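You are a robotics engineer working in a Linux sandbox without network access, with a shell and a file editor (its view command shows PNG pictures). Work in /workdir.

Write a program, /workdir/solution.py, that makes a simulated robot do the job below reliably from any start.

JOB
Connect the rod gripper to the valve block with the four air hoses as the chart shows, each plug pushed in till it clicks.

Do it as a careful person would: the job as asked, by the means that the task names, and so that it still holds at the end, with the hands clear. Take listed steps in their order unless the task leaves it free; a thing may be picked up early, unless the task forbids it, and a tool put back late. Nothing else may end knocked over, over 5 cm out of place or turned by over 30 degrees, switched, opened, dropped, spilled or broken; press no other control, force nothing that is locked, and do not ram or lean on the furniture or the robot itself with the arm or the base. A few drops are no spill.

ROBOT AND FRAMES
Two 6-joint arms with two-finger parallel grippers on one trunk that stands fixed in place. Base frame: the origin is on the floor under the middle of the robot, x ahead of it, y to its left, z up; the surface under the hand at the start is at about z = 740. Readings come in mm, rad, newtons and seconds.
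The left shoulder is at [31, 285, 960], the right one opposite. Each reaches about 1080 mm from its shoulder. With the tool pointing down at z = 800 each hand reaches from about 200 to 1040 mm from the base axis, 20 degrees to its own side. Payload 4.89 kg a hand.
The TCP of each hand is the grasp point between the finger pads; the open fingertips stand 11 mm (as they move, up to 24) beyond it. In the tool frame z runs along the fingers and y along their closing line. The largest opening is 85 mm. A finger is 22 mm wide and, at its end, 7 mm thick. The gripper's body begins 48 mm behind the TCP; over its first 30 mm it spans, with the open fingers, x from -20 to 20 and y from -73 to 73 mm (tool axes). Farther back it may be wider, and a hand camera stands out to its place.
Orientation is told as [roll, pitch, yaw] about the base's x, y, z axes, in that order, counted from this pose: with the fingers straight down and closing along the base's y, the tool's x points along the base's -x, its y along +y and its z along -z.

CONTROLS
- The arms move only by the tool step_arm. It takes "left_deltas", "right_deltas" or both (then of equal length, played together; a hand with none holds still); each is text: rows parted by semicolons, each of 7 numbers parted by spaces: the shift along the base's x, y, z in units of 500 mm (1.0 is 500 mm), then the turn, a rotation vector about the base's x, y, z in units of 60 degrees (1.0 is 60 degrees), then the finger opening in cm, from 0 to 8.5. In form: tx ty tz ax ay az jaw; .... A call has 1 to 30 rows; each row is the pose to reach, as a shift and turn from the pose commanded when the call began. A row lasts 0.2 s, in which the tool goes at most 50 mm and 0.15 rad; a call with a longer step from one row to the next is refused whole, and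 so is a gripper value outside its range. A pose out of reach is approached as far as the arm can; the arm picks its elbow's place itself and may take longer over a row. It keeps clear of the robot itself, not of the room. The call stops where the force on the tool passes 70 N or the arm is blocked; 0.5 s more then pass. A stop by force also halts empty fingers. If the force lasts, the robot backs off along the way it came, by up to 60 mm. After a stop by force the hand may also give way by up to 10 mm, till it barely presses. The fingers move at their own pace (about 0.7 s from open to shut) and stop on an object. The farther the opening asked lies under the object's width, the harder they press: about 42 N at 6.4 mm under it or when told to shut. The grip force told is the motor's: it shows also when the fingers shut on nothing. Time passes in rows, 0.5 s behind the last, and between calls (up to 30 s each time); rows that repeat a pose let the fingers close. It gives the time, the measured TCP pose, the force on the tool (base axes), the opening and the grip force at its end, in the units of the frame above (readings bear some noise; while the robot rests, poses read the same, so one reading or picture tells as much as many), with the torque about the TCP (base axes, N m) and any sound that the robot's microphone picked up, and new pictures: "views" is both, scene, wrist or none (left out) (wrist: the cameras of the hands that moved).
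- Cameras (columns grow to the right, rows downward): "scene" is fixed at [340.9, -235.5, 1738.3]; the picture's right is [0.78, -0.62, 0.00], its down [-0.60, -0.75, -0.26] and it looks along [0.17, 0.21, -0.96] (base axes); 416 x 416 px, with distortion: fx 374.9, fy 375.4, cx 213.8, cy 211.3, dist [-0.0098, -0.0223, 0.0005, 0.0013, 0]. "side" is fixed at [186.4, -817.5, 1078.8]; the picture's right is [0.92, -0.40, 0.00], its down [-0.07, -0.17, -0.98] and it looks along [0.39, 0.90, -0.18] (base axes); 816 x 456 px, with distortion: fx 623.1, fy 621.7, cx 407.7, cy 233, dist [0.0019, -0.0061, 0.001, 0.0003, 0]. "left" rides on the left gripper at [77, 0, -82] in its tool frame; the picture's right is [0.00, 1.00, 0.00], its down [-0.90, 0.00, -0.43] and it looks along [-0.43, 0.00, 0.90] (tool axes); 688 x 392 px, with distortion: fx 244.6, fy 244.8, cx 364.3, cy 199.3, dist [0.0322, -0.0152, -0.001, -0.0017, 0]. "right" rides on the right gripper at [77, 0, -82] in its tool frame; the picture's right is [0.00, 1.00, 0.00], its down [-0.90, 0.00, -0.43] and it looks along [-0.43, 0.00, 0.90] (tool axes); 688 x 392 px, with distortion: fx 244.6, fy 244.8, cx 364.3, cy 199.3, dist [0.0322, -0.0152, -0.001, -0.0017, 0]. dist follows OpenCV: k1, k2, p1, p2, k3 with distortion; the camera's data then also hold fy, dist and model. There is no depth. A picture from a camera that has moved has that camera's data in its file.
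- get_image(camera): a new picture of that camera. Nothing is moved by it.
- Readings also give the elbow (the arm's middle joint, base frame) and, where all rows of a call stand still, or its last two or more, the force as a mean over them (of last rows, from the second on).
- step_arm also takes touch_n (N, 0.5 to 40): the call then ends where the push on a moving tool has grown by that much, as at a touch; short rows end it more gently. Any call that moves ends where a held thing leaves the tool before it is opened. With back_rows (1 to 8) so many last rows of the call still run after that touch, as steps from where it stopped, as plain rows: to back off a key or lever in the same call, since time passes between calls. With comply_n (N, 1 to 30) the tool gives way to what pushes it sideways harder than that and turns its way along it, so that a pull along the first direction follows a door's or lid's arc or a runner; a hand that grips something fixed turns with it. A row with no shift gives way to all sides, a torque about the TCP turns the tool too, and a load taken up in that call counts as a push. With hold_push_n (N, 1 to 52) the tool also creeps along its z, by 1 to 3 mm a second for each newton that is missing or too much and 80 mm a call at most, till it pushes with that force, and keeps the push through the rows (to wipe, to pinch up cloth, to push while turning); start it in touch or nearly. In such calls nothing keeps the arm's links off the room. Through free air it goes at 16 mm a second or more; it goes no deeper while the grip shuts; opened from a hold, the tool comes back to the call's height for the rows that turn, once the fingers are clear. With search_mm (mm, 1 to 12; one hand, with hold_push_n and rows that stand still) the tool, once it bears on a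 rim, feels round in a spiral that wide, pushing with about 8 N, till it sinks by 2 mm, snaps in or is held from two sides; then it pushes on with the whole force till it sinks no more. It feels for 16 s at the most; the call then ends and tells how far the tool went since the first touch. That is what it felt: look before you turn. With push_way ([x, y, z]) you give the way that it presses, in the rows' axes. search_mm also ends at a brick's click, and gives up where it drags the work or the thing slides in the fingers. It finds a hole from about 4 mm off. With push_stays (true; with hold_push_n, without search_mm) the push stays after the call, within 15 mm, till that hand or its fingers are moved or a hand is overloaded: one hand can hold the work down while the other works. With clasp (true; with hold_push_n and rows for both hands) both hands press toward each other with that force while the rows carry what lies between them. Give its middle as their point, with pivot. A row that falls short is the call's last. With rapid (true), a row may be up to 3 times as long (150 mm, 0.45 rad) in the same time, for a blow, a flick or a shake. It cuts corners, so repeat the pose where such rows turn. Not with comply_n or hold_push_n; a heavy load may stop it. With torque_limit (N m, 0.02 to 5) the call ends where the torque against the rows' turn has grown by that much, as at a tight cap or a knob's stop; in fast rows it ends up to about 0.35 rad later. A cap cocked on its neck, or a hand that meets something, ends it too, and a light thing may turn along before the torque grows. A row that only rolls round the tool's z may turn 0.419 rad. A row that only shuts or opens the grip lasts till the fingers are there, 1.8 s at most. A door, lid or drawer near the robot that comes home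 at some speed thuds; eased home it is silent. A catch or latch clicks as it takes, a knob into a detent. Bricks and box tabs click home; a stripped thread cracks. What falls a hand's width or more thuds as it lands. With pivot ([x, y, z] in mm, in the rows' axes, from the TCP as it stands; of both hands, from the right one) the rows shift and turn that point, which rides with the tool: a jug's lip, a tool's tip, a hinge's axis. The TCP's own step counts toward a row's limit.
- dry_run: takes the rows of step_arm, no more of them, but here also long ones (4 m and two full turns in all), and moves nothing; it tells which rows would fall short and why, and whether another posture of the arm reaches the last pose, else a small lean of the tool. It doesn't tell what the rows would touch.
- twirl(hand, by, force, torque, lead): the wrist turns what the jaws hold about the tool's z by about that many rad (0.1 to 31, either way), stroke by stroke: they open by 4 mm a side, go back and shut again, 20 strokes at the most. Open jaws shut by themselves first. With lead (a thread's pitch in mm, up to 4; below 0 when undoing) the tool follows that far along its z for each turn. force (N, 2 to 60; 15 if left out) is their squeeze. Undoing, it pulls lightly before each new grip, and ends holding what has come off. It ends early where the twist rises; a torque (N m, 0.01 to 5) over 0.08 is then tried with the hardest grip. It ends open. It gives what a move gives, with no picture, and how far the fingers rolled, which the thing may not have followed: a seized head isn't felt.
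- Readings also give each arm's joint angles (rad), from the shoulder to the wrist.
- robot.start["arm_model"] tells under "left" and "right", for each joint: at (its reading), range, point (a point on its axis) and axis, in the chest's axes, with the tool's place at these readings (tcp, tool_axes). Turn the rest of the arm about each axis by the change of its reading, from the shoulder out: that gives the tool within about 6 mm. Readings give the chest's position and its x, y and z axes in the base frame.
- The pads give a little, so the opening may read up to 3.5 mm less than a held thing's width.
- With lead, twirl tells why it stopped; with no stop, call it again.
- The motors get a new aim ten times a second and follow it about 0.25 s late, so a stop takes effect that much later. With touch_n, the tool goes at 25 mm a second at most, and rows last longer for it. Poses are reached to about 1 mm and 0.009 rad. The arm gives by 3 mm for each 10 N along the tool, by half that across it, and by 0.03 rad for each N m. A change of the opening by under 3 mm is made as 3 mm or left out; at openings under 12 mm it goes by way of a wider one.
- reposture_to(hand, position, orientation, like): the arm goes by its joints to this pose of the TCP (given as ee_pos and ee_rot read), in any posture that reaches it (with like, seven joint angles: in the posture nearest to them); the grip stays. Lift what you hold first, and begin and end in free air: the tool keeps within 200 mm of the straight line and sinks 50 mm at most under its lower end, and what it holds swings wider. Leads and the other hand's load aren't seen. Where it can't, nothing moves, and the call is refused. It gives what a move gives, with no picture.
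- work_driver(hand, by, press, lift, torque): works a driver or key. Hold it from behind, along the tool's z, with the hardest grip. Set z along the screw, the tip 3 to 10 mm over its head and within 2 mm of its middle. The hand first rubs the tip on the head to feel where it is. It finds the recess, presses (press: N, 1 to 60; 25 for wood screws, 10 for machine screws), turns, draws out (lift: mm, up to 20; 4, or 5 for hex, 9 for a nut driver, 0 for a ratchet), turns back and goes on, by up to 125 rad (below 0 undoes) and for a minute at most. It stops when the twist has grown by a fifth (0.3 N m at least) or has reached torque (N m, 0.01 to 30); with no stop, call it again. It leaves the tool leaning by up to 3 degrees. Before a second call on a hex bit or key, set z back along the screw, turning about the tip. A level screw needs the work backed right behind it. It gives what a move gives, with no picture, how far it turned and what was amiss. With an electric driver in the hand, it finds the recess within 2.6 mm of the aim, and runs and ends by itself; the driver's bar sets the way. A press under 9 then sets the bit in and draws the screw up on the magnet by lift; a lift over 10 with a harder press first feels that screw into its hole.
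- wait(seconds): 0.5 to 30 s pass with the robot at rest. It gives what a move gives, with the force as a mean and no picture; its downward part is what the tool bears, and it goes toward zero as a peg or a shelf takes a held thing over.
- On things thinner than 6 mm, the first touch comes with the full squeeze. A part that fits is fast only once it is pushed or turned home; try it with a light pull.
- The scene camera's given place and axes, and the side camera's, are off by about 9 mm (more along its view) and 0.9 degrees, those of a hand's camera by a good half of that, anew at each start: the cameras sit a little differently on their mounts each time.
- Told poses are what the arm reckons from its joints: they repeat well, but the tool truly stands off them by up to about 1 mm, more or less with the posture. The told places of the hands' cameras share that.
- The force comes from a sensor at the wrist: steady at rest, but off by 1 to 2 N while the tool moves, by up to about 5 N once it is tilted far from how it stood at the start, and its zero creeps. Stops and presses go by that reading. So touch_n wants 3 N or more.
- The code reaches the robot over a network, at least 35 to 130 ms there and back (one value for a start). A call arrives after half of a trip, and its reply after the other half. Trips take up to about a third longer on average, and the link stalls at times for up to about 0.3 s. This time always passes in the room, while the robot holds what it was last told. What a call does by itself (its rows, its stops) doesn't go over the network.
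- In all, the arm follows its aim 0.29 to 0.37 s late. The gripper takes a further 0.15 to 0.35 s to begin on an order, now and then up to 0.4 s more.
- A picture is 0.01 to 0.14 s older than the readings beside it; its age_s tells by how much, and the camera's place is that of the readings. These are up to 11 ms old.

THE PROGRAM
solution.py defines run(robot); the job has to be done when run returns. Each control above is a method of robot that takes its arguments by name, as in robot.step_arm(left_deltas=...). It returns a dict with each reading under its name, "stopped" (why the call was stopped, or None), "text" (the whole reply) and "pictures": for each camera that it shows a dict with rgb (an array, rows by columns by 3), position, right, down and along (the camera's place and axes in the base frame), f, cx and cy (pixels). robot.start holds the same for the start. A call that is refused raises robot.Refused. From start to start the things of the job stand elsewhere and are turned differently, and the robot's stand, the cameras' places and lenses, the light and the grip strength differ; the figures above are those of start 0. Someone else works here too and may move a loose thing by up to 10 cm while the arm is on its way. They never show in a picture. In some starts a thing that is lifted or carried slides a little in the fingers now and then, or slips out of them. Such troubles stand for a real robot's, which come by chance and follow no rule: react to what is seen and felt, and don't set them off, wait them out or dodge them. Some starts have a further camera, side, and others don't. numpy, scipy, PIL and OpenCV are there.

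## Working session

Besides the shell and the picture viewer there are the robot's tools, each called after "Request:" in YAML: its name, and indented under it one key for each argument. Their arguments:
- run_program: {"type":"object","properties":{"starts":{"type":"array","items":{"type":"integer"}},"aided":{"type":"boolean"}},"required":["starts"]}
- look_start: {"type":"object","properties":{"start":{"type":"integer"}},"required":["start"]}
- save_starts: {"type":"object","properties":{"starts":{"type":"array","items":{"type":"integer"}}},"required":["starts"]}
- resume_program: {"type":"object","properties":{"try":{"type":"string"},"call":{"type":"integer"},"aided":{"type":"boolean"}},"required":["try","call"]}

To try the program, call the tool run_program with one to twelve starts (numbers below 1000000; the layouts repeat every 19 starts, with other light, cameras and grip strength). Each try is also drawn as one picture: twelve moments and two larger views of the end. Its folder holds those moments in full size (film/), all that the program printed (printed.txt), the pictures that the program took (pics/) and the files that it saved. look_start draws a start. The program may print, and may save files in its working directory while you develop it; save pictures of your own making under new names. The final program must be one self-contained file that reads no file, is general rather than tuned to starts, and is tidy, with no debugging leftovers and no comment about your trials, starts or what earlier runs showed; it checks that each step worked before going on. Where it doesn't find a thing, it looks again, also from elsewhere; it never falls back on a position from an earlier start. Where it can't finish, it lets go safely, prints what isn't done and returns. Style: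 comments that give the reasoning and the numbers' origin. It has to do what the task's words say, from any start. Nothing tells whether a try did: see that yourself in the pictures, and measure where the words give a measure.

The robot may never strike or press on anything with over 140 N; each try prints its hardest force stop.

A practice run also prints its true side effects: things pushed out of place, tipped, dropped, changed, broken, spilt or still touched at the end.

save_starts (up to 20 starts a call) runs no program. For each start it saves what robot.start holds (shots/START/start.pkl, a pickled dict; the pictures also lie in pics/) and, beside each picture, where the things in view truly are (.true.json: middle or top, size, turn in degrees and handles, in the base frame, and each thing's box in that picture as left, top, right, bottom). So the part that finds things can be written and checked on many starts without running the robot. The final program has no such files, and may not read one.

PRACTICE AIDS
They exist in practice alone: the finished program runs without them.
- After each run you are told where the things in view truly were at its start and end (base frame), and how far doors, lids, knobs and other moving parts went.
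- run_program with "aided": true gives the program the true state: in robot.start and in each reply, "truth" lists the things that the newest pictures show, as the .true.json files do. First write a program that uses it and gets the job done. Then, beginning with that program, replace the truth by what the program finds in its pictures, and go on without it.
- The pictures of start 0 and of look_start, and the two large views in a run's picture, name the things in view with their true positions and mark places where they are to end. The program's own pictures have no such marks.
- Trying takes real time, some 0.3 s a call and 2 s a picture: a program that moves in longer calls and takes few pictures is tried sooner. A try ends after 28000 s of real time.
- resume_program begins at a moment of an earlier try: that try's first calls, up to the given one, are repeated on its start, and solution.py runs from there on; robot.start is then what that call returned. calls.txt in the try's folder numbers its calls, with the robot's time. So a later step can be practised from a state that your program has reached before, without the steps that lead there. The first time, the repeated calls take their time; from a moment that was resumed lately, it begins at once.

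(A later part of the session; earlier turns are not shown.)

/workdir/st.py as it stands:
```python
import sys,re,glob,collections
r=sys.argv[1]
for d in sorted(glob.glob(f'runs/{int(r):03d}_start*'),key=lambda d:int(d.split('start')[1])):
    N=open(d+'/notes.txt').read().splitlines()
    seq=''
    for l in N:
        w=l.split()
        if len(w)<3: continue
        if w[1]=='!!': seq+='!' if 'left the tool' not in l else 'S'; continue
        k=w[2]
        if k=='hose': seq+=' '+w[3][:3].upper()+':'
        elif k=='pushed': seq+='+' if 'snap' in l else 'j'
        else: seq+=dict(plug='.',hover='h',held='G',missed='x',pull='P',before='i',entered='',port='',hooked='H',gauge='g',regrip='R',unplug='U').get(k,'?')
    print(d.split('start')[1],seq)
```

Request:
run_program:
  starts: [0,2,3,5,8,9,10,13,14,16,17,18]
  aided: true

```text
start 0: the program ran to its end; ended at 602 s after 367 calls; force stops 0; side effects: none; picture: runs/017_start0/film.png
truly, at the start (base frame, mm): blue air hose middle [420.0, -87.0, 745.0]; blue hose plug middle [552.0, -45.0, 747.0], turned -82.0 degrees; blue hose plug middle [553.0, -92.0, 747.0], turned -81.0 degrees; yellow air hose middle [499.0, 233.0, 743.0]; yellow hose plug middle [634.0, 217.0, 747.0], turned -106.0 degrees; yellow hose plug middle [623.0, 176.0, 747.0], turned -106.0 degrees; red air hose middle [435.0, 65.0, 743.0]; red hose plug middle [569.0, 40.0, 747.0], turned -109.0 degrees; red hose plug middle [555.0, 0.0, 747.0], turned -109.0 degrees; black air hose middle [455.0, -151.0, 745.0]; black hose plug middle [582.0, -194.0, 747.0], turned -117.0 degrees; black hose plug middle [573.0, -210.0, 747.0], turned -109.0 degrees; hose chart middle [896.0, -37.0, 928.0], turned -87.0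 degrees
truly, at the end (base frame, mm): blue air hose middle [549.0, -20.0, 769.0]; blue hose plug middle [657.0, 118.0, 786.0], turned -89.0 degrees; blue hose plug middle [657.0, -181.0, 786.0], turned -91.0 degrees; yellow air hose middle [529.0, -12.0, 762.0]; yellow hose plug middle [657.0, 80.0, 786.0], turned -89.0 degrees; yellow hose plug middle [657.0, -105.0, 786.0], turned -91.0 degrees; red air hose middle [538.0, -88.0, 763.0]; red hose plug middle [657.0, 42.0, 786.0], turned -89.0 degrees; red hose plug middle [657.0, -219.0, 786.0], turned -92.0 degrees; black air hose middle [541.0, -58.0, 771.0]; black hose plug middle [657.0, -143.0, 786.0], turned -91.0 degrees; black hose plug middle [657.0, 5.0, 786.0], turned -89.0 degrees
All four hoses are connected.

start 2: the program ran to its end; ended at 563 s after 359 calls; force stops 0; side effects: none; picture: runs/017_start2/film.png
truly, at the start (base frame, mm): blue air hose middle [320.0, -156.0, 746.0]; blue hose plug middle [438.0, -115.0, 747.0], turned -62.0 degrees; blue hose plug middle [460.0, -150.0, 747.0], turned -63.0 degrees; yellow air hose middle [364.0, 203.0, 743.0]; yellow hose plug middle [484.0, 139.0, 747.0], turned -127.0 degrees; yellow hose plug middle [458.0, 105.0, 747.0], turned -127.0 degrees; red air hose middle [308.0, -8.0, 743.0]; red hose plug middle [439.0, 28.0, 747.0], turned -84.0 degrees; red hose plug middle [444.0, -14.0, 747.0], turned -84.0 degrees; black air hose middle [266.0, -218.0, 743.0]; black hose plug middle [391.0, -200.0, 747.0], turned -95.0 degrees; black hose plug middle [408.0, -233.0, 747.0], turned -90.0 degrees; hose chart middle [799.0, -80.0, 928.0], turned -86.0 degrees
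truly, at the end (base frame, mm): blue air hose middle [444.0, -26.0, 774.0]; blue hose plug middle [557.0, 118.0, 786.0], turned -89.0 degrees; blue hose plug middle [557.0, -181.0, 786.0], turned -91.0 degrees; yellow air hose middle [428.0, -14.0, 766.0]; yellow hose plug middle [557.0, 81.0, 786.0], turned -89.0 degrees; yellow hose plug middle [557.0, -105.0, 786.0], turned -91.0 degrees; red air hose middle [438.0, -88.0, 763.0]; red hose plug middle [557.0, 42.0, 786.0], turned -89.0 degrees; red hose plug middle [557.0, -219.0, 786.0], turned -91.0 degrees; black air hose middle [427.0, -63.0, 764.0]; black hose plug middle [557.0, 5.0, 786.0], turned -90.0 degrees; black hose plug middle [557.0, -143.0, 786.0], turned -91.0 degrees
All four hoses are connected.

start 3: the program ran to its end; ended at 670 s after 461 calls; force stops 0; side effects: none; picture: runs/017_start3/film.png
truly, at the start (base frame, mm): blue air hose middle [333.0, 21.0, 743.0]; blue hose plug middle [453.0, 61.0, 747.0], turned -85.0 degrees; blue hose plug middle [471.0, 44.0, 747.0], turned -75.0 degrees; yellow air hose middle [341.0, 288.0, 743.0]; yellow hose plug middle [476.0, 298.0, 747.0], turned -95.0 degrees; yellow hose plug middle [473.0, 256.0, 747.0], turned -95.0 degrees; red air hose middle [344.0, 174.0, 745.0]; red hose plug middle [474.0, 174.0, 748.0], turned 96.0 degrees; red hose plug middle [449.0, 100.0, 747.0], turned 51.0 degrees; black air hose middle [315.0, -103.0, 743.0]; black hose plug middle [434.0, -38.0, 747.0], turned -70.0 degrees; black hose plug middle [448.0, -78.0, 747.0], turned -70.0 degrees; hose chart middle [846.0, 98.0, 928.0], turned -91.0 degrees
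truly, at the end (base frame, mm): blue air hose middle [493.0, 114.0, 784.0]; blue hose plug middle [607.0, -31.0, 786.0], turned 89.0 degrees; blue hose plug middle [607.0, 269.0, 786.0], turned 91.0 degrees; yellow air hose middle [478.0, 139.0, 766.0]; yellow hose plug middle [607.0, 231.0, 786.0], turned -89.0 degrees; yellow hose plug middle [607.0, 45.0, 786.0], turned -91.0 degrees; red air hose middle [508.0, 70.0, 774.0]; red hose plug middle [607.0, 193.0, 786.0], turned -135.0 degrees; red hose plug middle [607.0, -68.0, 786.0], turned 88.0 degrees; black air hose middle [477.0, 81.0, 766.0]; black hose plug middle [607.0, 155.0, 786.0], turned -89.0 degrees; black hose plug middle [607.0, 7.0, 786.0], turned -90.0 degrees
All four hoses are connected.

start 5: the program ran to its end; ended at 504 s after 337 calls; force stops 0; side effects: none; picture: runs/017_start5/film.png
truly, at the start (base frame, mm): blue air hose middle [364.0, -127.0, 745.0]; blue hose plug middle [482.0, -53.0, 747.0], turned -66.0 degrees; blue hose plug middle [490.0, -95.0, 747.0], turned -66.0 degrees; yellow air hose middle [391.0, 166.0, 743.0]; yellow hose plug middle [527.0, 172.0, 747.0], turned -96.0 degrees; yellow hose plug middle [522.0, 130.0, 747.0], turned -96.0 degrees; red air hose middle [406.0, 17.0, 743.0]; red hose plug middle [533.0, 68.0, 747.0], turned -77.0 degrees; red hose plug middle [542.0, 27.0, 747.0], turned -77.0 degrees; black air hose middle [390.0, -206.0, 745.0]; black hose plug middle [520.0, -198.0, 747.0], turned -95.0 degrees; black hose plug middle [526.0, -233.0, 747.0], turned -94.0 degrees; hose chart middle [829.0, -58.0, 928.0], turned -88.0 degrees
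truly, at the end (base frame, mm): blue air hose middle [495.0, 16.0, 772.0]; blue hose plug middle [607.0, 169.0, 786.0], turned -89.0 degrees; blue hose plug middle [607.0, -131.0, 786.0], turned -91.0 degrees; yellow air hose middle [479.0, 36.0, 764.0]; yellow hose plug middle [607.0, 131.0, 786.0], turned -90.0 degrees; yellow hose plug middle [607.0, -55.0, 786.0], turned -91.0 degrees; red air hose middle [487.0, -38.0, 764.0]; red hose plug middle [607.0, 92.0, 786.0], turned -89.0 degrees; red hose plug middle [607.0, -169.0, 786.0], turned -91.0 degrees; black air hose middle [487.0, -38.0, 772.0]; black hose plug middle [607.0, -93.0, 786.0], turned -89.0 degrees; black hose plug middle [607.0, 55.0, 786.0], turned -90.0 degrees; hose chart middle [829.0, -58.0, 928.0], turned -88.0 degrees
All four hoses are connected.

start 8: the program ran to its end; ended at 747 s after 452 calls; force stops 0; side effects: none; picture: runs/017_start8/film.png
truly, at the start (base frame, mm): blue air hose middle [301.0, -3.0, 743.0]; blue hose plug middle [425.0, 52.0, 747.0], turned -75.0 degrees; blue hose plug middle [436.0, 11.0, 747.0], turned -75.0 degrees; yellow air hose middle [356.0, 242.0, 743.0]; yellow hose plug middle [491.0, 252.0, 747.0], turned -95.0 degrees; yellow hose plug middle [488.0, 210.0, 747.0], turned -95.0 degrees; red air hose middle [343.0, 149.0, 743.0]; red hose plug middle [478.0, 165.0, 747.0], turned -92.0 degrees; red hose plug middle [476.0, 123.0, 747.0], turned -92.0 degrees; black air hose middle [384.0, -50.0, 743.0]; black hose plug middle [509.0, 8.0, 747.0], turned -84.0 degrees; black hose plug middle [513.0, -34.0, 747.0], turned -84.0 degrees; hose chart middle [776.0, -10.0, 928.0], turned -92.0 degrees
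truly, at the end (base frame, mm): blue air hose middle [444.0, 64.0, 774.0]; blue hose plug middle [557.0, 219.0, 786.0], turned -89.0 degrees; blue hose plug middle [557.0, -81.0, 786.0], turned -91.0 degrees; yellow air hose middle [428.0, 88.0, 765.0]; yellow hose plug middle [557.0, 181.0, 786.0], turned -90.0 degrees; yellow hose plug middle [557.0, -5.0, 786.0], turned -91.0 degrees; red air hose middle [437.0, 9.0, 768.0]; red hose plug middle [557.0, 142.0, 786.0], turned -89.0 degrees; red hose plug middle [557.0, -119.0, 786.0], turned -91.0 degrees; black air hose middle [428.0, 18.0, 763.0]; black hose plug middle [557.0, 105.0, 786.0], turned -90.0 degrees; black hose plug middle [557.0, -43.0, 786.0], turned -90.0 degrees; hose chart middle [776.0, -10.0, 928.0], turned -92.0 degrees
All four hoses are connected.

start 9: the program ran to its end; ended at 577 s after 368 calls; force stops 0; side effects: none; picture: runs/017_start9/film.png
truly, at the start (base frame, mm): blue air hose middle [370.0, -47.0, 743.0]; blue hose plug middle [501.0, -89.0, 747.0], turned -118.0 degrees; blue hose plug middle [480.0, -120.0, 747.0], turned -111.0 degrees; yellow air hose middle [408.0, 152.0, 743.0]; yellow hose plug middle [543.0, 139.0, 747.0], turned -104.0 degrees; yellow hose plug middle [532.0, 98.0, 747.0], turned -104.0 degrees; red air hose middle [412.0, 15.0, 746.0]; red hose plug middle [546.0, 46.0, 747.0], turned -83.0 degrees; red hose plug middle [545.0, 10.0, 747.0], turned -82.0 degrees; black air hose middle [486.0, -168.0, 743.0]; black hose plug middle [601.0, -96.0, 747.0], turned -67.0 degrees; black hose plug middle [617.0, -135.0, 747.0], turned -67.0 degrees
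truly, at the end (base frame, mm): blue air hose middle [544.0, -31.0, 771.0]; blue hose plug middle [657.0, 118.0, 786.0], turned -89.0 degrees; blue hose plug middle [657.0, -181.0, 786.0], turned -91.0 degrees; yellow air hose middle [528.0, -14.0, 764.0]; yellow hose plug middle [657.0, 80.0, 786.0], turned -90.0 degrees; yellow hose plug middle [657.0, -105.0, 786.0], turned -91.0 degrees; red air hose middle [536.0, -86.0, 771.0]; red hose plug middle [657.0, 43.0, 786.0], turned -89.0 degrees; red hose plug middle [657.0, -219.0, 786.0], turned -91.0 degrees; black air hose middle [527.0, -66.0, 763.0]; black hose plug middle [657.0, 5.0, 786.0], turned -89.0 degrees; black hose plug middle [657.0, -143.0, 786.0], turned -90.0 degrees; hose chart middle [871.0, -81.0, 928.0], turned -90.0 degrees
All four hoses are connected.

start 10: the program ran to its end; ended at 402 s after 268 calls; force stops 0; side effects: none; picture: runs/017_start10/film.png
truly, at the start (base frame, mm): blue air hose middle [347.0, -53.0, 743.0]; blue hose plug middle [466.0, 3.0, 747.0], turned -64.0 degrees; blue hose plug middle [484.0, -35.0, 747.0], turned -64.0 degrees; yellow air hose middle [331.0, 330.0, 743.0]; yellow hose plug middle [465.0, 311.0, 747.0], turned -107.0 degrees; yellow hose plug middle [453.0, 271.0, 747.0], turned -107.0 degrees; red air hose middle [387.0, 123.0, 743.0]; red hose plug middle [522.0, 105.0, 747.0], turned -107.0 degrees; red hose plug middle [510.0, 64.0, 747.0], turned -107.0 degrees; black air hose middle [308.0, -141.0, 743.0]; black hose plug middle [421.0, -66.0, 747.0], turned -65.0 degrees; black hose plug middle [439.0, -104.0, 747.0], turned -65.0 degrees; hose chart middle [791.0, 232.0, 928.0], turned -89.0 degrees
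truly, at the end (base frame, mm): blue air hose middle [445.0, 112.0, 777.0]; blue hose plug middle [557.0, -31.0, 786.0], turned 89.0 degrees; blue hose plug middle [557.0, 269.0, 786.0], turned 91.0 degrees; yellow air hose middle [428.0, 138.0, 766.0]; yellow hose plug middle [557.0, 231.0, 786.0], turned -89.0 degrees; yellow hose plug middle [557.0, 45.0, 786.0], turned -91.0 degrees; red air hose middle [438.0, 62.0, 764.0]; red hose plug middle [557.0, 193.0, 786.0], turned -89.0 degrees; red hose plug middle [557.0, -69.0, 786.0], turned -91.0 degrees; black air hose middle [427.0, 82.0, 765.0]; black hose plug middle [557.0, 155.0, 786.0], turned -90.0 degrees; black hose plug middle [557.0, 7.0, 786.0], turned -90.0 degrees; hose chart middle [791.0, 232.0, 928.0], turned -89.0 degrees
All four hoses are connected.

start 13: the program ran to its end; ended at 438 s after 281 calls; force stops 0; side effects: none; picture: runs/017_start13/film.png
truly, at the start (base frame, mm): blue air hose middle [437.0, -193.0, 743.0]; blue hose plug middle [549.0, -117.0, 747.0], turned -65.0 degrees; blue hose plug middle [567.0, -155.0, 747.0], turned -65.0 degrees; yellow air hose middle [532.0, 67.0, 743.0]; yellow hose plug middle [654.0, 131.0, 747.0], turned -71.0 degrees; yellow hose plug middle [663.0, 91.0, 747.0], turned -70.0 degrees; red air hose middle [522.0, -54.0, 745.0]; red hose plug middle [633.0, 6.0, 747.0], turned 125.0 degrees; red hose plug middle [652.0, -23.0, 749.0], turned 96.0 degrees; black air hose middle [432.0, -301.0, 743.0]; black hose plug middle [553.0, -241.0, 747.0], turned -73.0 degrees; black hose plug middle [565.0, -281.0, 747.0], turned -73.0 degrees
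truly, at the end (base frame, mm): blue air hose middle [595.0, -82.0, 763.0]; blue hose plug middle [707.0, 68.0, 786.0], turned -88.0 degrees; blue hose plug middle [707.0, -231.0, 786.0], turned -91.0 degrees; yellow air hose middle [578.0, -62.0, 767.0]; yellow hose plug middle [707.0, 31.0, 786.0], turned -90.0 degrees; yellow hose plug middle [707.0, -155.0, 786.0], turned -90.0 degrees; red air hose middle [587.0, -138.0, 773.0]; red hose plug middle [707.0, -269.0, 786.0], turned 89.0 degrees; red hose plug middle [707.0, -8.0, 786.0], turned 91.0 degrees; black air hose middle [577.0, -118.0, 764.0]; black hose plug middle [707.0, -45.0, 786.0], turned -89.0 degrees; black hose plug middle [707.0, -193.0, 786.0], turned -90.0 degrees
All four hoses are connected.

start 14: the program ran to its end; ended at 812 s after 474 calls; force stops 0; side effects: none; picture: runs/017_start14/film.png
truly, at the start (base frame, mm): blue air hose middle [280.0, -71.0, 743.0]; blue hose plug middle [400.0, -42.0, 747.0], turned -92.0 degrees; blue hose plug middle [423.0, -72.0, 747.0], turned -83.0 degrees; yellow air hose middle [299.0, 114.0, 743.0]; yellow hose plug middle [426.0, 162.0, 747.0], turned -78.0 degrees; yellow hose plug middle [434.0, 121.0, 747.0], turned -78.0 degrees; red air hose middle [344.0, 6.0, 743.0]; red hose plug middle [477.0, 3.0, 747.0], turned -94.0 degrees; red hose plug middle [474.0, -39.0, 747.0], turned -95.0 degrees; black air hose middle [303.0, -222.0, 743.0]; black hose plug middle [432.0, -181.0, 747.0], turned -81.0 degrees; black hose plug middle [439.0, -222.0, 747.0], turned -81.0 degrees; hose chart middle [788.0, -109.0, 928.0], turned -86.0 degrees
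truly, at the end (base frame, mm): blue air hose middle [445.0, -28.0, 773.0]; blue hose plug middle [557.0, -181.0, 786.0], turned 89.0 degrees; blue hose plug middle [557.0, 119.0, 786.0], turned 90.0 degrees; yellow air hose middle [429.0, -12.0, 763.0]; yellow hose plug middle [557.0, 81.0, 786.0], turned -89.0 degrees; yellow hose plug middle [557.0, -105.0, 786.0], turned -91.0 degrees; red air hose middle [438.0, -83.0, 764.0]; red hose plug middle [557.0, 43.0, 786.0], turned -89.0 degrees; red hose plug middle [557.0, -219.0, 786.0], turned -91.0 degrees; black air hose middle [441.0, -69.0, 778.0]; black hose plug middle [557.0, 5.0, 786.0], turned 91.0 degrees; black hose plug middle [557.0, -143.0, 786.0], turned 89.0 degrees; hose chart middle [788.0, -109.0, 928.0], turned -86.0 degrees
All four hoses are connected.

start 16: the program ran to its end; ended at 852 s after 462 calls; force stops 0; side effects: none; picture: runs/017_start16/film.png
truly, at the start (base frame, mm): blue air hose middle [357.0, -19.0, 743.0]; blue hose plug middle [492.0, -18.0, 747.0], turned -99.0 degrees; blue hose plug middle [486.0, -59.0, 747.0], turned -99.0 degrees; yellow air hose middle [441.0, 214.0, 746.0]; yellow hose plug middle [566.0, 259.0, 747.0], turned -79.0 degrees; yellow hose plug middle [574.0, 241.0, 747.0], turned -71.0 degrees; red air hose middle [359.0, 131.0, 745.0]; red hose plug middle [487.0, 123.0, 747.0], turned -107.0 degrees; red hose plug middle [492.0, 91.0, 747.0], turned -96.0 degrees; black air hose middle [382.0, -219.0, 743.0]; black hose plug middle [517.0, -223.0, 747.0], turned -101.0 degrees; black hose plug middle [510.0, -265.0, 747.0], turned -101.0 degrees; hose chart middle [807.0, -10.0, 928.0], turned -93.0 degrees
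truly, at the end (base frame, mm): blue air hose middle [446.0, 14.0, 763.0]; blue hose plug middle [557.0, 168.0, 786.0], turned -88.0 degrees; blue hose plug middle [557.0, -131.0, 786.0], turned -90.0 degrees; yellow air hose middle [607.0, -296.0, 745.0]; yellow hose plug middle [514.0, -210.0, 748.0], turned 43.0 degrees; yellow hose plug middle [484.0, -242.0, 747.0], turned 70.0 degrees; red air hose middle [437.0, -37.0, 768.0]; red hose plug middle [557.0, 92.0, 786.0], turned -89.0 degrees; red hose plug middle [557.0, -169.0, 786.0], turned -92.0 degrees; black air hose middle [427.0, -25.0, 763.0]; black hose plug middle [557.0, 54.0, 786.0], turned -89.0 degrees; black hose plug middle [556.0, -93.0, 786.0], turned -89.0 degrees
Stopped: dev cap
Not connected: the yellow hose at the left block, the yellow hose at the right block

start 17: the program ran to its end; ended at 489 s after 314 calls; force stops 0; side effects: none; picture: runs/017_start17/film.png
truly, at the start (base frame, mm): blue air hose middle [389.0, -154.0, 745.0]; blue hose plug middle [523.0, -148.0, 747.0], turned 95.0 degrees; blue hose plug middle [510.0, -189.0, 749.0], turned 69.0 degrees; yellow air hose middle [379.0, 201.0, 743.0]; yellow hose plug middle [508.0, 159.0, 747.0], turned -117.0 degrees; yellow hose plug middle [489.0, 121.0, 747.0], turned -117.0 degrees; red air hose middle [419.0, -36.0, 743.0]; red hose plug middle [536.0, 34.0, 747.0], turned -67.0 degrees; red hose plug middle [551.0, -4.0, 747.0], turned -67.0 degrees; black air hose middle [448.0, -349.0, 743.0]; black hose plug middle [568.0, -286.0, 747.0], turned -71.0 degrees; black hose plug middle [582.0, -326.0, 747.0], turned -71.0 degrees; hose chart middle [838.0, -57.0, 928.0], turned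 -90.0 degrees
truly, at the end (base frame, mm): blue air hose middle [496.0, -32.0, 769.0]; blue hose plug middle [607.0, -181.0, 786.0], turned 89.0 degrees; blue hose plug middle [607.0, 118.0, 786.0], turned 91.0 degrees; yellow air hose middle [478.0, -11.0, 769.0]; yellow hose plug middle [607.0, 81.0, 786.0], turned -90.0 degrees; yellow hose plug middle [607.0, -105.0, 786.0], turned -90.0 degrees; red air hose middle [488.0, -88.0, 763.0]; red hose plug middle [607.0, 43.0, 786.0], turned -89.0 degrees; red hose plug middle [607.0, -219.0, 786.0], turned -90.0 degrees; black air hose middle [477.0, -67.0, 766.0]; black hose plug middle [607.0, 5.0, 786.0], turned -90.0 degrees; black hose plug middle [607.0, -143.0, 786.0], turned -90.0 degrees
All four hoses are connected.

start 18: the program ran to its end; ended at 815 s after 480 calls; force stops 0; side effects: none; picture: runs/017_start18/film.png
truly, at the start (base frame, mm): blue air hose middle [478.0, -143.0, 743.0]; blue hose plug middle [610.0, -109.0, 747.0], turned -85.0 degrees; blue hose plug middle [613.0, -151.0, 747.0], turned -85.0 degrees; yellow air hose middle [490.0, 173.0, 745.0]; yellow hose plug middle [619.0, 156.0, 749.0], turned 89.0 degrees; yellow hose plug middle [611.0, 120.0, 747.0], turned 63.0 degrees; red air hose middle [530.0, 82.0, 743.0]; red hose plug middle [657.0, 45.0, 747.0], turned -116.0 degrees; red hose plug middle [651.0, 17.0, 747.0], turned -111.0 degrees; black air hose middle [564.0, -342.0, 743.0]; black hose plug middle [699.0, -333.0, 747.0], turned -95.0 degrees; black hose plug middle [696.0, -375.0, 747.0], turned -95.0 degrees; hose chart middle [960.0, -85.0, 928.0], turned -88.0 degrees
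truly, at the end (base frame, mm): blue air hose middle [595.0, -81.0, 763.0]; blue hose plug middle [707.0, 68.0, 786.0], turned -88.0 degrees; blue hose plug middle [707.0, -231.0, 786.0], turned -92.0 degrees; yellow air hose middle [596.0, -62.0, 779.0]; yellow hose plug middle [707.0, 31.0, 786.0], turned 90.0 degrees; yellow hose plug middle [707.0, -155.0, 786.0], turned 90.0 degrees; red air hose middle [588.0, -141.0, 765.0]; red hose plug middle [707.0, -8.0, 786.0], turned -89.0 degrees; red hose plug middle [707.0, -269.0, 786.0], turned -91.0 degrees; black air hose middle [576.0, -120.0, 766.0]; black hose plug middle [707.0, -45.0, 786.0], turned -90.0 degrees; black hose plug middle [707.0, -193.0, 786.0], turned -90.0 degrees
All four hoses are connected.
```

```bash
cd /workdir && python3 st.py 17
```

```text
0  RED:.hG.hGgij+gi+ BLA:P YEL:.hG.P.hGgi+gi+ BLU:P BLU:P BLU:.hG.P!.hGgij+gi+ BLA:P! BLA:P BLA:.P.hG.hGgij+gij+
2  RED:.hG.hGgi+gij+ BLU:P BLU:P BLU:P BLA:.hG.hGgi+gi+ YEL:.hG.hGgi+gi+ BLU:P BLU:P BLU:.hG.hG.P.hGgi+gij+
3  RED:.hG.h.h.h.h.hGgi+gi+ BLU:P BLA:.hG.hGgi+gi+ YEL:.hG.hGgi+gij+ BLU:Px BLU:. BLU:. BLU:Px BLU:P BLU:P BLU:P BLU:.hG.hGgi+gij+
5  RED:.hG.hGgij+gi+ YEL:.hG.hGgij+gi+ BLU:P BLU:.hG.Pgi+ BLU:.hGgRGgij+ BLA:.hGgi+ BLA:.Px.hGgi+
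8  BLA:.hG.Px.P.hGgij+gij+ BLU:P RED:.hG.hGgij+gi+ BLU:P YEL:.hG.hGgij+gij+ BLU:.hG.P.gij+ BLU:.P.P. BLU:.P.Px. BLU:U!! BLU:.hG.hGgij+gij+
9  BLA:.hG.hGgi+gij+ RED:P RED:P YEL:.hG.hGgi+gi+ BLU:P BLU:P BLU:.hG.hGgi+gij+ RED:P RED:P RED:.hG.P.hGgi+gi+
10  RED:.hG.hGgi+gi+ BLU:P BLA:.hG.hGgi+gij+ YEL:.hG.hGgi+gi+ BLU:P BLU:.hG.hGgij+gi+
13  BLU:.hG.hGgi+gi+ RED:P BLA:.hG.hGgi+gi+ RED:P RED:P RED:.hG.hGgi+gi+ YEL:.hG.hGgi+gi+
14  RED:.hG.hGgij+gi+ BLU:P BLU:P BLU:P YEL:.hG.hGgi+gi+ BLA:.P.P.hG.h.P.h.P.h.gi+ BLA:.hGgi+ BLU:P BLU:P BLU:.hG.h.h.h.h.gij+ BLU:.hGgi+
16  BLU:.hG.hGgi+gi+ BLA:.hG.hGgij+gij+ RED:P RED:P RED:P RED:.hG.P.hGgij+gi+ YEL:P YEL:P YEL:P YEL:P YEL:P! YEL:P YEL:P YEL:P YEL:P YEL:P YEL:P YEL:P
17  RED:.hG.hGgi+gi+ BLU:P BLU:.hGgi+ BLU:.hGgRGgij+ BLA:.hG.P.hGgi+gi+ YEL:P YEL:.hG.hGgi+gi+
18  BLU:.hG.hGgi+gi+ RED:P RED:.hG.hGgi+gi+ YEL:.hGgij+ YEL:.P.Px. YEL:.Px.Px. YEL:U! BLA:P BLA:.hG.hGgi+gi+ YEL:.hG.h.h.h.gi+ YEL:.P.P!. YEL:.P.hGgij+
```

Request:
run_program:
  starts: [1,4,6,7,11,12,15,35,22,37,33,27]
  aided: true

```text
start 1: the program ran to its end; ended at 862 s after 581 calls; force stops 0; side effects: none; picture: runs/018_start1/film.png
truly, at the start (base frame, mm): blue air hose middle [461.0, -104.0, 745.0]; blue hose plug middle [597.0, -100.0, 747.0], turned -97.0 degrees; blue hose plug middle [591.0, -141.0, 747.0], turned -98.0 degrees; yellow air hose middle [409.0, 173.0, 743.0]; yellow hose plug middle [534.0, 120.0, 747.0], turned -122.0 degrees; yellow hose plug middle [512.0, 84.0, 747.0], turned -122.0 degrees; red air hose middle [455.0, -43.0, 745.0]; red hose plug middle [588.0, -8.0, 747.0], turned -84.0 degrees; red hose plug middle [589.0, -48.0, 747.0], turned -83.0 degrees; black air hose middle [380.0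, -224.0, 743.0]; black hose plug middle [515.0, -229.0, 747.0], turned -101.0 degrees; black hose plug middle [507.0, -270.0, 747.0], turned -101.0 degrees; hose chart middle [890.0, 65.0, 928.0], turned -85.0 degrees
truly, at the end (base frame, mm): blue air hose middle [542.0, -32.0, 773.0]; blue hose plug middle [657.0, 118.0, 786.0], turned -87.0 degrees; blue hose plug middle [656.0, -180.0, 786.0], turned -95.0 degrees; yellow air hose middle [529.0, -8.0, 762.0]; yellow hose plug middle [657.0, 80.0, 786.0], turned -89.0 degrees; yellow hose plug middle [657.0, -105.0, 786.0], turned -91.0 degrees; red air hose middle [522.0, -64.0, 764.0]; red hose plug middle [657.0, 42.0, 786.0], turned -89.0 degrees; red hose plug middle [630.0, -210.0, 748.0], turned -122.0 degrees; black air hose middle [528.0, -75.0, 767.0]; black hose plug middle [655.0, 4.0, 786.0], turned -88.0 degrees; black hose plug middle [655.0, -143.0, 786.0], turned -91.0 degrees; hose chart middle [890.0, 65.0, 928.0], turned -85.0 degrees
Stopped: dev cap
Not connected: the red hose at the right block

start 4: the program ran to its end; ended at 603 s after 367 calls; force stops 0; side effects: none; picture: runs/018_start4/film.png
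truly, at the start (base frame, mm): blue air hose middle [413.0, -36.0, 748.0]; blue hose plug middle [552.0, -32.0, 747.0], turned -96.0 degrees; blue hose plug middle [537.0, -92.0, 747.0], turned -105.0 degrees; yellow air hose middle [392.0, 222.0, 743.0]; yellow hose plug middle [523.0, 186.0, 747.0], turned -114.0 degrees; yellow hose plug middle [505.0, 148.0, 747.0], turned -114.0 degrees; red air hose middle [404.0, -9.0, 743.0]; red hose plug middle [519.0, 63.0, 747.0], turned -65.0 degrees; red hose plug middle [522.0, 48.0, 747.0], turned -54.0 degrees; black air hose middle [476.0, -203.0, 743.0]; black hose plug middle [605.0, -242.0, 747.0], turned -115.0 degrees; black hose plug middle [587.0, -280.0, 747.0], turned -115.0 degrees; hose chart middle [825.0, -82.0, 928.0], turned -93.0 degrees
truly, at the end (base frame, mm): blue air hose middle [502.0, 1.0, 772.0]; blue hose plug middle [606.0, 168.0, 786.0], turned -88.0 degrees; blue hose plug middle [607.0, -131.0, 786.0], turned -91.0 degrees; yellow air hose middle [481.0, 26.0, 770.0]; yellow hose plug middle [606.0, 130.0, 786.0], turned -89.0 degrees; yellow hose plug middle [607.0, -55.0, 786.0], turned -90.0 degrees; red air hose middle [492.0, -59.0, 770.0]; red hose plug middle [607.0, 92.0, 786.0], turned -88.0 degrees; red hose plug middle [607.0, -169.0, 786.0], turned -90.0 degrees; black air hose middle [493.0, 6.0, 775.0]; black hose plug middle [607.0, -93.0, 786.0], turned -92.0 degrees; black hose plug middle [607.0, 55.0, 786.0], turned -90.0 degrees; hose chart middle [825.0, -82.0, 928.0], turned -93.0 degrees
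All four hoses are connected.

start 6: the program ran to its end; ended at 856 s after 541 calls; force stops 0; side effects: none; picture: runs/018_start6/film.png
truly, at the start (base frame, mm): blue air hose middle [377.0, 35.0, 743.0]; blue hose plug middle [495.0, 101.0, 747.0], turned -70.0 degrees; blue hose plug middle [509.0, 62.0, 747.0], turned -70.0 degrees; yellow air hose middle [416.0, 338.0, 743.0]; yellow hose plug middle [540.0, 393.0, 747.0], turned -75.0 degrees; yellow hose plug middle [551.0, 352.0, 747.0], turned -75.0 degrees; red air hose middle [382.0, 194.0, 743.0]; red hose plug middle [517.0, 189.0, 747.0], turned -101.0 degrees; red hose plug middle [509.0, 147.0, 747.0], turned -101.0 degrees; black air hose middle [286.0, -147.0, 743.0]; black hose plug middle [404.0, -81.0, 747.0], turned -70.0 degrees; black hose plug middle [419.0, -121.0, 747.0], turned -70.0 degrees; hose chart middle [807.0, 158.0, 928.0], turned -89.0 degrees
truly, at the end (base frame, mm): blue air hose middle [445.0, 119.0, 763.0]; blue hose plug middle [557.0, 268.0, 786.0], turned -87.0 degrees; blue hose plug middle [557.0, -31.0, 786.0], turned -92.0 degrees; yellow air hose middle [428.0, 136.0, 766.0]; yellow hose plug middle [557.0, 230.0, 786.0], turned -89.0 degrees; yellow hose plug middle [557.0, 45.0, 786.0], turned -91.0 degrees; red air hose middle [430.0, -105.0, 752.0]; red hose plug middle [557.0, -69.0, 786.0], turned -90.0 degrees; red hose plug middle [300.0, -28.0, 747.0], turned 62.0 degrees; black air hose middle [427.0, 80.0, 764.0]; black hose plug middle [557.0, 155.0, 786.0], turned -90.0 degrees; black hose plug middle [557.0, 7.0, 786.0], turned -90.0 degrees
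Stopped: dev cap
Not connected: the red hose at the left block

start 7: the program ran to its end; ended at 552 s after 350 calls; force stops 0; side effects: none; picture: runs/018_start7/film.png
truly, at the start (base frame, mm): blue air hose middle [273.0, 8.0, 743.0]; blue hose plug middle [408.0, 51.0, 747.0], turned -84.0 degrees; blue hose plug middle [406.0, -32.0, 747.0], turned -94.0 degrees; yellow air hose middle [370.0, 230.0, 743.0]; yellow hose plug middle [504.0, 251.0, 747.0], turned -90.0 degrees; yellow hose plug middle [504.0, 209.0, 747.0], turned -90.0 degrees; red air hose middle [333.0, 20.0, 745.0]; red hose plug middle [460.0, 75.0, 747.0], turned -78.0 degrees; red hose plug middle [474.0, -4.0, 747.0], turned -90.0 degrees; black air hose middle [353.0, -230.0, 743.0]; black hose plug middle [487.0, -209.0, 747.0], turned -90.0 degrees; black hose plug middle [487.0, -251.0, 747.0], turned -90.0 degrees; hose chart middle [787.0, -28.0, 928.0], turned -95.0 degrees
truly, at the end (base frame, mm): blue air hose middle [445.0, 19.0, 766.0]; blue hose plug middle [557.0, 169.0, 786.0], turned -89.0 degrees; blue hose plug middle [557.0, -131.0, 786.0], turned -91.0 degrees; yellow air hose middle [428.0, 38.0, 766.0]; yellow hose plug middle [557.0, 131.0, 786.0], turned -90.0 degrees; yellow hose plug middle [557.0, -55.0, 786.0], turned -91.0 degrees; red air hose middle [438.0, -38.0, 764.0]; red hose plug middle [557.0, 93.0, 786.0], turned -89.0 degrees; red hose plug middle [557.0, -169.0, 786.0], turned -91.0 degrees; black air hose middle [426.0, -17.0, 768.0]; black hose plug middle [556.0, 55.0, 786.0], turned -90.0 degrees; black hose plug middle [557.0, -93.0, 786.0], turned -90.0 degrees
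All four hoses are connected.

start 11: the program ran to its end; ended at 415 s after 279 calls; force stops 0; side effects: none; picture: runs/018_start11/film.png
truly, at the start (base frame, mm): blue air hose middle [353.0, -16.0, 743.0]; blue hose plug middle [462.0, 64.0, 747.0], turned -63.0 degrees; blue hose plug middle [481.0, 26.0, 747.0], turned -63.0 degrees; yellow air hose middle [377.0, 327.0, 743.0]; yellow hose plug middle [511.0, 347.0, 747.0], turned -90.0 degrees; yellow hose plug middle [511.0, 305.0, 747.0], turned -90.0 degrees; red air hose middle [425.0, 132.0, 743.0]; red hose plug middle [520.0, 229.0, 747.0], turned -53.0 degrees; red hose plug middle [546.0, 195.0, 747.0], turned -53.0 degrees; black air hose middle [439.0, -193.0, 743.0]; black hose plug middle [561.0, -133.0, 747.0], turned -73.0 degrees; black hose plug middle [573.0, -173.0, 747.0], turned -73.0 degrees; hose chart middle [835.0, 207.0, 928.0], turned -82.0 degrees
truly, at the end (base frame, mm): blue air hose middle [496.0, 120.0, 763.0]; blue hose plug middle [607.0, 269.0, 786.0], turned -89.0 degrees; blue hose plug middle [607.0, -31.0, 786.0], turned -91.0 degrees; yellow air hose middle [479.0, 138.0, 765.0]; yellow hose plug middle [607.0, 231.0, 786.0], turned -89.0 degrees; yellow hose plug middle [607.0, 45.0, 786.0], turned -90.0 degrees; red air hose middle [488.0, 62.0, 764.0]; red hose plug middle [607.0, 193.0, 786.0], turned -89.0 degrees; red hose plug middle [607.0, -69.0, 786.0], turned -90.0 degrees; black air hose middle [476.0, 83.0, 766.0]; black hose plug middle [607.0, 155.0, 786.0], turned -90.0 degrees; black hose plug middle [607.0, 7.0, 786.0], turned -90.0 degrees; hose chart middle [835.0, 207.0, 928.0], turned -82.0 degrees
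All four hoses are connected.

start 12: the program ran to its end; ended at 877 s after 508 calls; force stops 0; side effects: none; picture: runs/018_start12/film.png
truly, at the start (base frame, mm): blue air hose middle [521.0, -51.0, 743.0]; blue hose plug middle [655.0, -70.0, 747.0], turned -107.0 degrees; blue hose plug middle [642.0, -110.0, 747.0], turned -107.0 degrees; yellow air hose middle [535.0, 239.0, 743.0]; yellow hose plug middle [655.0, 303.0, 747.0], turned -70.0 degrees; yellow hose plug middle [669.0, 264.0, 747.0], turned -70.0 degrees; red air hose middle [524.0, 129.0, 743.0]; red hose plug middle [649.0, 181.0, 747.0], turned -76.0 degrees; red hose plug middle [659.0, 140.0, 747.0], turned -76.0 degrees; black air hose middle [407.0, -248.0, 743.0]; black hose plug middle [517.0, -169.0, 747.0], turned -63.0 degrees; black hose plug middle [536.0, -207.0, 747.0], turned -63.0 degrees; hose chart middle [928.0, -49.0, 928.0], turned -92.0 degrees
truly, at the end (base frame, mm): blue air hose middle [595.0, 21.0, 762.0]; blue hose plug middle [707.0, 168.0, 786.0], turned -89.0 degrees; blue hose plug middle [707.0, -131.0, 786.0], turned -91.0 degrees; yellow air hose middle [578.0, 37.0, 765.0]; yellow hose plug middle [707.0, 130.0, 786.0], turned -89.0 degrees; yellow hose plug middle [707.0, -55.0, 786.0], turned -90.0 degrees; red air hose middle [497.0, 180.0, 749.0]; red hose plug middle [655.0, 86.0, 747.0], turned 82.0 degrees; red hose plug middle [530.0, 375.0, 747.0], turned 164.0 degrees; black air hose middle [577.0, -18.0, 764.0]; black hose plug middle [707.0, 55.0, 786.0], turned -89.0 degrees; black hose plug middle [707.0, -93.0, 786.0], turned -91.0 degrees; hose chart middle [928.0, -49.0, 928.0], turned -92.0 degrees
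Stopped: dev cap
Not connected: the red hose at the left block, the red hose at the right block

start 15: the program ran to its end; ended at 855 s after 520 calls; force stops 0; side effects: none; picture: runs/018_start15/film.png
truly, at the start (base frame, mm): blue air hose middle [400.0, -10.0, 746.0]; blue hose plug middle [545.0, -11.0, 749.0], turned -104.0 degrees; blue hose plug middle [503.0, -109.0, 747.0], turned -120.0 degrees; yellow air hose middle [512.0, 351.0, 743.0]; yellow hose plug middle [648.0, 363.0, 747.0], turned -94.0 degrees; yellow hose plug middle [645.0, 321.0, 747.0], turned -94.0 degrees; red air hose middle [431.0, -36.0, 745.0]; red hose plug middle [524.0, 69.0, 747.0], turned -50.0 degrees; red hose plug middle [554.0, 19.0, 747.0], turned -56.0 degrees; black air hose middle [523.0, -222.0, 743.0]; black hose plug middle [655.0, -193.0, 747.0], turned -87.0 degrees; black hose plug middle [657.0, -235.0, 747.0], turned -87.0 degrees; hose chart middle [833.0, 90.0, 928.0], turned -92.0 degrees
truly, at the end (base frame, mm): blue air hose middle [495.0, 69.0, 766.0]; blue hose plug middle [607.0, 218.0, 786.0], turned -89.0 degrees; blue hose plug middle [607.0, -81.0, 786.0], turned -92.0 degrees; yellow air hose middle [478.0, 86.0, 768.0]; yellow hose plug middle [607.0, 181.0, 786.0], turned -89.0 degrees; yellow hose plug middle [607.0, -5.0, 786.0], turned -90.0 degrees; red air hose middle [428.0, -42.0, 782.0]; red hose plug middle [456.0, 105.0, 747.0], turned -50.0 degrees; red hose plug middle [607.0, -119.0, 786.0], turned 90.0 degrees; black air hose middle [477.0, 28.0, 766.0]; black hose plug middle [607.0, 105.0, 786.0], turned -90.0 degrees; black hose plug middle [607.0, -43.0, 786.0], turned -90.0 degrees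; hose chart middle [833.0, 90.0, 928.0], turned -92.0 degrees
Stopped: dev cap
Not connected: the red hose at the left block

start 35: the program ran to its end; ended at 864 s after 462 calls; force stops 0; side effects: none; picture: runs/018_start35/film.png
truly, at the start (base frame, mm): blue air hose middle [357.0, -19.0, 743.0]; blue hose plug middle [492.0, -18.0, 747.0], turned -99.0 degrees; blue hose plug middle [486.0, -59.0, 747.0], turned -99.0 degrees; yellow air hose middle [441.0, 214.0, 746.0]; yellow hose plug middle [566.0, 259.0, 747.0], turned -79.0 degrees; yellow hose plug middle [574.0, 241.0, 747.0], turned -71.0 degrees; red air hose middle [359.0, 131.0, 745.0]; red hose plug middle [487.0, 123.0, 747.0], turned -107.0 degrees; red hose plug middle [492.0, 91.0, 747.0], turned -96.0 degrees; black air hose middle [382.0, -219.0, 743.0]; black hose plug middle [517.0, -223.0, 747.0], turned -101.0 degrees; black hose plug middle [510.0, -265.0, 747.0], turned -101.0 degrees; hose chart middle [807.0, -10.0, 928.0], turned -93.0 degrees
truly, at the end (base frame, mm): blue air hose middle [445.0, 20.0, 763.0]; blue hose plug middle [557.0, 168.0, 786.0], turned -89.0 degrees; blue hose plug middle [557.0, -131.0, 786.0], turned -92.0 degrees; yellow air hose middle [283.0, -89.0, 745.0]; yellow hose plug middle [393.0, -7.0, 754.0], turned -72.0 degrees; yellow hose plug middle [434.0, -124.0, 747.0], turned -96.0 degrees; red air hose middle [437.0, -35.0, 767.0]; red hose plug middle [557.0, 92.0, 786.0], turned -89.0 degrees; red hose plug middle [557.0, -169.0, 786.0], turned -92.0 degrees; black air hose middle [427.0, -21.0, 762.0]; black hose plug middle [557.0, 55.0, 786.0], turned -89.0 degrees; black hose plug middle [557.0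, -93.0, 786.0], turned -91.0 degrees
Stopped: dev cap
Not connected: the yellow hose at the left block, the yellow hose at the right block

start 22: the program ran to its end; ended at 440 s after 298 calls; force stops 0; side effects: none; picture: runs/018_start22/film.png
truly, at the start (base frame, mm): blue air hose middle [333.0, 21.0, 743.0]; blue hose plug middle [453.0, 61.0, 747.0], turned -85.0 degrees; blue hose plug middle [471.0, 44.0, 747.0], turned -75.0 degrees; yellow air hose middle [341.0, 288.0, 743.0]; yellow hose plug middle [476.0, 298.0, 747.0], turned -95.0 degrees; yellow hose plug middle [473.0, 256.0, 747.0], turned -95.0 degrees; red air hose middle [344.0, 174.0, 745.0]; red hose plug middle [474.0, 174.0, 748.0], turned 96.0 degrees; red hose plug middle [449.0, 100.0, 747.0], turned 51.0 degrees; black air hose middle [315.0, -103.0, 743.0]; black hose plug middle [434.0, -38.0, 747.0], turned -70.0 degrees; black hose plug middle [448.0, -78.0, 747.0], turned -70.0 degrees; hose chart middle [846.0, 97.0, 928.0], turned -91.0 degrees
truly, at the end (base frame, mm): blue air hose middle [495.0, 119.0, 766.0]; blue hose plug middle [607.0, 268.0, 786.0], turned -89.0 degrees; blue hose plug middle [607.0, -31.0, 786.0], turned -91.0 degrees; yellow air hose middle [478.0, 138.0, 768.0]; yellow hose plug middle [607.0, 231.0, 786.0], turned -89.0 degrees; yellow hose plug middle [607.0, 45.0, 786.0], turned -90.0 degrees; red air hose middle [489.0, 62.0, 767.0]; red hose plug middle [607.0, -69.0, 786.0], turned 89.0 degrees; red hose plug middle [607.0, 193.0, 786.0], turned 91.0 degrees; black air hose middle [477.0, 82.0, 766.0]; black hose plug middle [607.0, 155.0, 786.0], turned -89.0 degrees; black hose plug middle [607.0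, 7.0, 786.0], turned -90.0 degrees
All four hoses are connected.

start 37: the program ran to its end; ended at 644 s after 407 calls; force stops 0; side effects: none; picture: runs/018_start37/film.png
truly, at the start (base frame, mm): blue air hose middle [478.0, -143.0, 743.0]; blue hose plug middle [610.0, -109.0, 747.0], turned -85.0 degrees; blue hose plug middle [613.0, -151.0, 747.0], turned -85.0 degrees; yellow air hose middle [490.0, 173.0, 745.0]; yellow hose plug middle [619.0, 156.0, 749.0], turned 89.0 degrees; yellow hose plug middle [611.0, 120.0, 747.0], turned 63.0 degrees; red air hose middle [530.0, 82.0, 743.0]; red hose plug middle [657.0, 45.0, 747.0], turned -116.0 degrees; red hose plug middle [651.0, 17.0, 747.0], turned -111.0 degrees; black air hose middle [564.0, -342.0, 743.0]; black hose plug middle [699.0, -333.0, 747.0], turned -95.0 degrees; black hose plug middle [696.0, -375.0, 747.0], turned -95.0 degrees
truly, at the end (base frame, mm): blue air hose middle [595.0, -81.0, 763.0]; blue hose plug middle [707.0, 68.0, 786.0], turned -88.0 degrees; blue hose plug middle [707.0, -231.0, 786.0], turned -92.0 degrees; yellow air hose middle [579.0, -62.0, 772.0]; yellow hose plug middle [707.0, -155.0, 786.0], turned 90.0 degrees; yellow hose plug middle [707.0, 31.0, 786.0], turned 91.0 degrees; red air hose middle [588.0, -138.0, 764.0]; red hose plug middle [707.0, -7.0, 786.0], turned -90.0 degrees; red hose plug middle [707.0, -269.0, 786.0], turned -91.0 degrees; black air hose middle [576.0, -119.0, 765.0]; black hose plug middle [707.0, -45.0, 786.0], turned -90.0 degrees; black hose plug middle [707.0, -193.0, 786.0], turned -90.0 degrees
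All four hoses are connected.

start 33: the program ran to its end; ended at 470 s after 323 calls; force stops 0; side effects: none; picture: runs/018_start33/film.png
truly, at the start (base frame, mm): blue air hose middle [280.0, -71.0, 743.0]; blue hose plug middle [400.0, -42.0, 747.0], turned -92.0 degrees; blue hose plug middle [423.0, -72.0, 747.0], turned -84.0 degrees; yellow air hose middle [299.0, 114.0, 743.0]; yellow hose plug middle [426.0, 162.0, 747.0], turned -78.0 degrees; yellow hose plug middle [434.0, 121.0, 747.0], turned -78.0 degrees; red air hose middle [344.0, 6.0, 743.0]; red hose plug middle [477.0, 3.0, 747.0], turned -94.0 degrees; red hose plug middle [474.0, -39.0, 747.0], turned -95.0 degrees; black air hose middle [303.0, -222.0, 743.0]; black hose plug middle [432.0, -181.0, 747.0], turned -81.0 degrees; black hose plug middle [439.0, -222.0, 747.0], turned -81.0 degrees; hose chart middle [788.0, -109.0, 928.0], turned -86.0 degrees
truly, at the end (base frame, mm): blue air hose middle [444.0, -31.0, 773.0]; blue hose plug middle [557.0, 119.0, 786.0], turned -90.0 degrees; blue hose plug middle [557.0, -181.0, 786.0], turned -91.0 degrees; yellow air hose middle [445.0, 26.0, 765.0]; yellow hose plug middle [557.0, 81.0, 786.0], turned -91.0 degrees; yellow hose plug middle [557.0, -105.0, 786.0], turned -92.0 degrees; red air hose middle [487.0, -60.0, 797.0]; red hose plug middle [557.0, 42.0, 786.0], turned -88.0 degrees; red hose plug middle [556.0, -219.0, 785.0], turned -92.0 degrees; black air hose middle [426.0, -71.0, 764.0]; black hose plug middle [557.0, 4.0, 786.0], turned -89.0 degrees; black hose plug middle [557.0, -143.0, 786.0], turned -91.0 degrees; hose chart middle [788.0, -109.0, 928.0], turned -86.0 degrees
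All four hoses are connected.

start 27: the program ran to its end; ended at 541 s after 357 calls; force stops 0; side effects: none; picture: runs/018_start27/film.png
truly, at the start (base frame, mm): blue air hose middle [301.0, -3.0, 743.0]; blue hose plug middle [425.0, 52.0, 747.0], turned -75.0 degrees; blue hose plug middle [436.0, 11.0, 747.0], turned -75.0 degrees; yellow air hose middle [356.0, 242.0, 743.0]; yellow hose plug middle [491.0, 252.0, 747.0], turned -94.0 degrees; yellow hose plug middle [488.0, 211.0, 747.0], turned -95.0 degrees; red air hose middle [343.0, 149.0, 743.0]; red hose plug middle [477.0, 165.0, 747.0], turned -92.0 degrees; red hose plug middle [476.0, 123.0, 747.0], turned -92.0 degrees; black air hose middle [384.0, -50.0, 743.0]; black hose plug middle [509.0, 8.0, 747.0], turned -84.0 degrees; black hose plug middle [513.0, -34.0, 747.0], turned -84.0 degrees; hose chart middle [776.0, -9.0, 928.0], turned -92.0 degrees
truly, at the end (base frame, mm): blue air hose middle [454.0, 77.0, 783.0]; blue hose plug middle [557.0, -81.0, 786.0], turned -91.0 degrees; blue hose plug middle [557.0, 219.0, 786.0], turned -89.0 degrees; yellow air hose middle [429.0, 79.0, 765.0]; yellow hose plug middle [557.0, 181.0, 786.0], turned -90.0 degrees; yellow hose plug middle [557.0, -5.0, 786.0], turned -90.0 degrees; red air hose middle [437.0, 12.0, 768.0]; red hose plug middle [557.0, 143.0, 786.0], turned -89.0 degrees; red hose plug middle [557.0, -119.0, 786.0], turned -91.0 degrees; black air hose middle [428.0, 17.0, 762.0]; black hose plug middle [557.0, 105.0, 786.0], turned -90.0 degrees; black hose plug middle [557.0, -43.0, 786.0], turned -90.0 degrees; hose chart middle [776.0, -9.0, 928.0], turned -92.0 degrees
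All four hoses are connected.
```

```bash
cd /workdir && python3 st.py 18; grep -h '!!' runs/01[78]_start*/notes.txt | cut -c1-150 | head -30
```

```text
1  YEL:.hG.hGgi+gij+ BLA:.hG.hGgij+gij+ RED:P RED:.hG.hGgi+gRGgRx BLU:P RED:.P RED:.hGH RED:U! BLU:.hG.hGgij+gij+ RED:Px RED:P RED:.hG.h.h.h.Px.P.hGgi+gRGgRGgigig
4  BLU:.hG.h.P.hGgi+gij+ RED:P RED:P RED:.hG.hGgi+gi+ YEL:.hG.hGgij+gij+ BLA:P BLA:P BLA:.hG.P.hgij+ BLA:.hGgij+
6  BLU:.hG.hGgi+gi+ RED:P RED:P BLA:.hG.hG.hGgi+gi+ RED:P YEL:P YEL:.hG.hG.hGgi+gi+ RED:P RED:P RED:P RED:P RED:P RED:P RED:P RED:P RED:P RED:P RED:.hG.Pxgi+ RED:.P.P
7  RED:.hG.h.hGgij+gij+ BLU:P BLU:P BLU:P BLU:.hG.hGgij+ BLU:.P.hGgij+ YEL:.hG.hGgRGgi+gij+ BLA:.hG.hGgi+gij+
11  BLU:.hG.hGgi+gi+ RED:P RED:.hG.hGgi+gi+ YEL:.hG.hGgij+gij+ BLA:.hG.Px.P.hGgijj+gi+
12  BLU:.hG.hGgij+gi+ BLA:.hG.hG.hGgij+gi+ RED:P RED:P RED:.hGgi+ RED:.P.Px. YEL:.hG.hGgi+gi+ RED:.P.hGgRGgRGgijjjgijjjgijjj RED:U!! RED:P RED:.hG.h.h.h.
15  BLU:P BLU:P RED:P RED:P BLU:.hGgRGgRGgigigi RED:P BLU:.hG.hGgi+gij+ YEL:P BLA:P BLA:.hG.hGgi+gi+ YEL:.hG.hGgi+gij+ RED:P RED:.hG.Px.Px.gij+
22  RED:.hG.hG.hG.hGgi+gi+ BLU:P BLU:P BLU:.hG.hGgi+gij+ BLA:.hG.hGgi+gij+ YEL:.hG.hGgij+gi+
27  BLA:.hG.P.hGgi+gi+ BLU:P RED:.hG.hGgij+gi+ BLU:P YEL:.hG.hGgij+gi+ BLU:.hG.h.Px.h.gij+ BLU:.P.h.hGgij+
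33  RED:.hG.hGgij+gi+ BLU:P YEL:.hG.hGgij+gi+ BLA:.hG.hGgijjjgij+gigij+ BLU:P BLU:Px BLU:P BLU:.hG.hGgij+gij+
35  BLU:.hG.hx.P.Px.gi+ BLU:.hGgij+ BLA:.hG.hGgij+gij+ RED:P YEL:P RED:P RED:P YEL:P RED:.hG.P.hGgij+gi+ YEL:P YEL:P YEL:P YEL:P YEL:P YEL:P YEL:.hG.h
37  BLU:.hG.hGgi+gij+ RED:P RED:.hG.hGgij+gij+ YEL:.hGgi+ YEL:.P.Px. YEL:.Px.P. YEL:U! BLA:P BLA:.hG.hGgi+gi+ YEL:P YEL:.hG.hGgi+gij+
220 !! ['travel', 'rise', 'go'] stopped None heard thud
274 !! ['overview', 'rise', 'go'] stopped None heard thud
342 !! ['overview', 'rise', 'go'] stopped None heard thud
245 !! ['start_over', 'unplug', 'go'] stopped None heard pop
428 !! ['travel', 'rise', 'go'] stopped None heard thud
377 !! ['start_over', 'unplug', 'go'] stopped None heard pop
388 !! ['check_ports', 'rise', 'go'] stopped None heard thud
300 !! ['start_over', 'unplug', 'go'] stopped None heard pop
418 !! ['start_over', 'unplug', 'go'] stopped None heard pop
429 !! ['check_ports', 'rise', 'go'] stopped None heard thud
245 !! ['start_over', 'unplug', 'go'] stopped None heard pop
```

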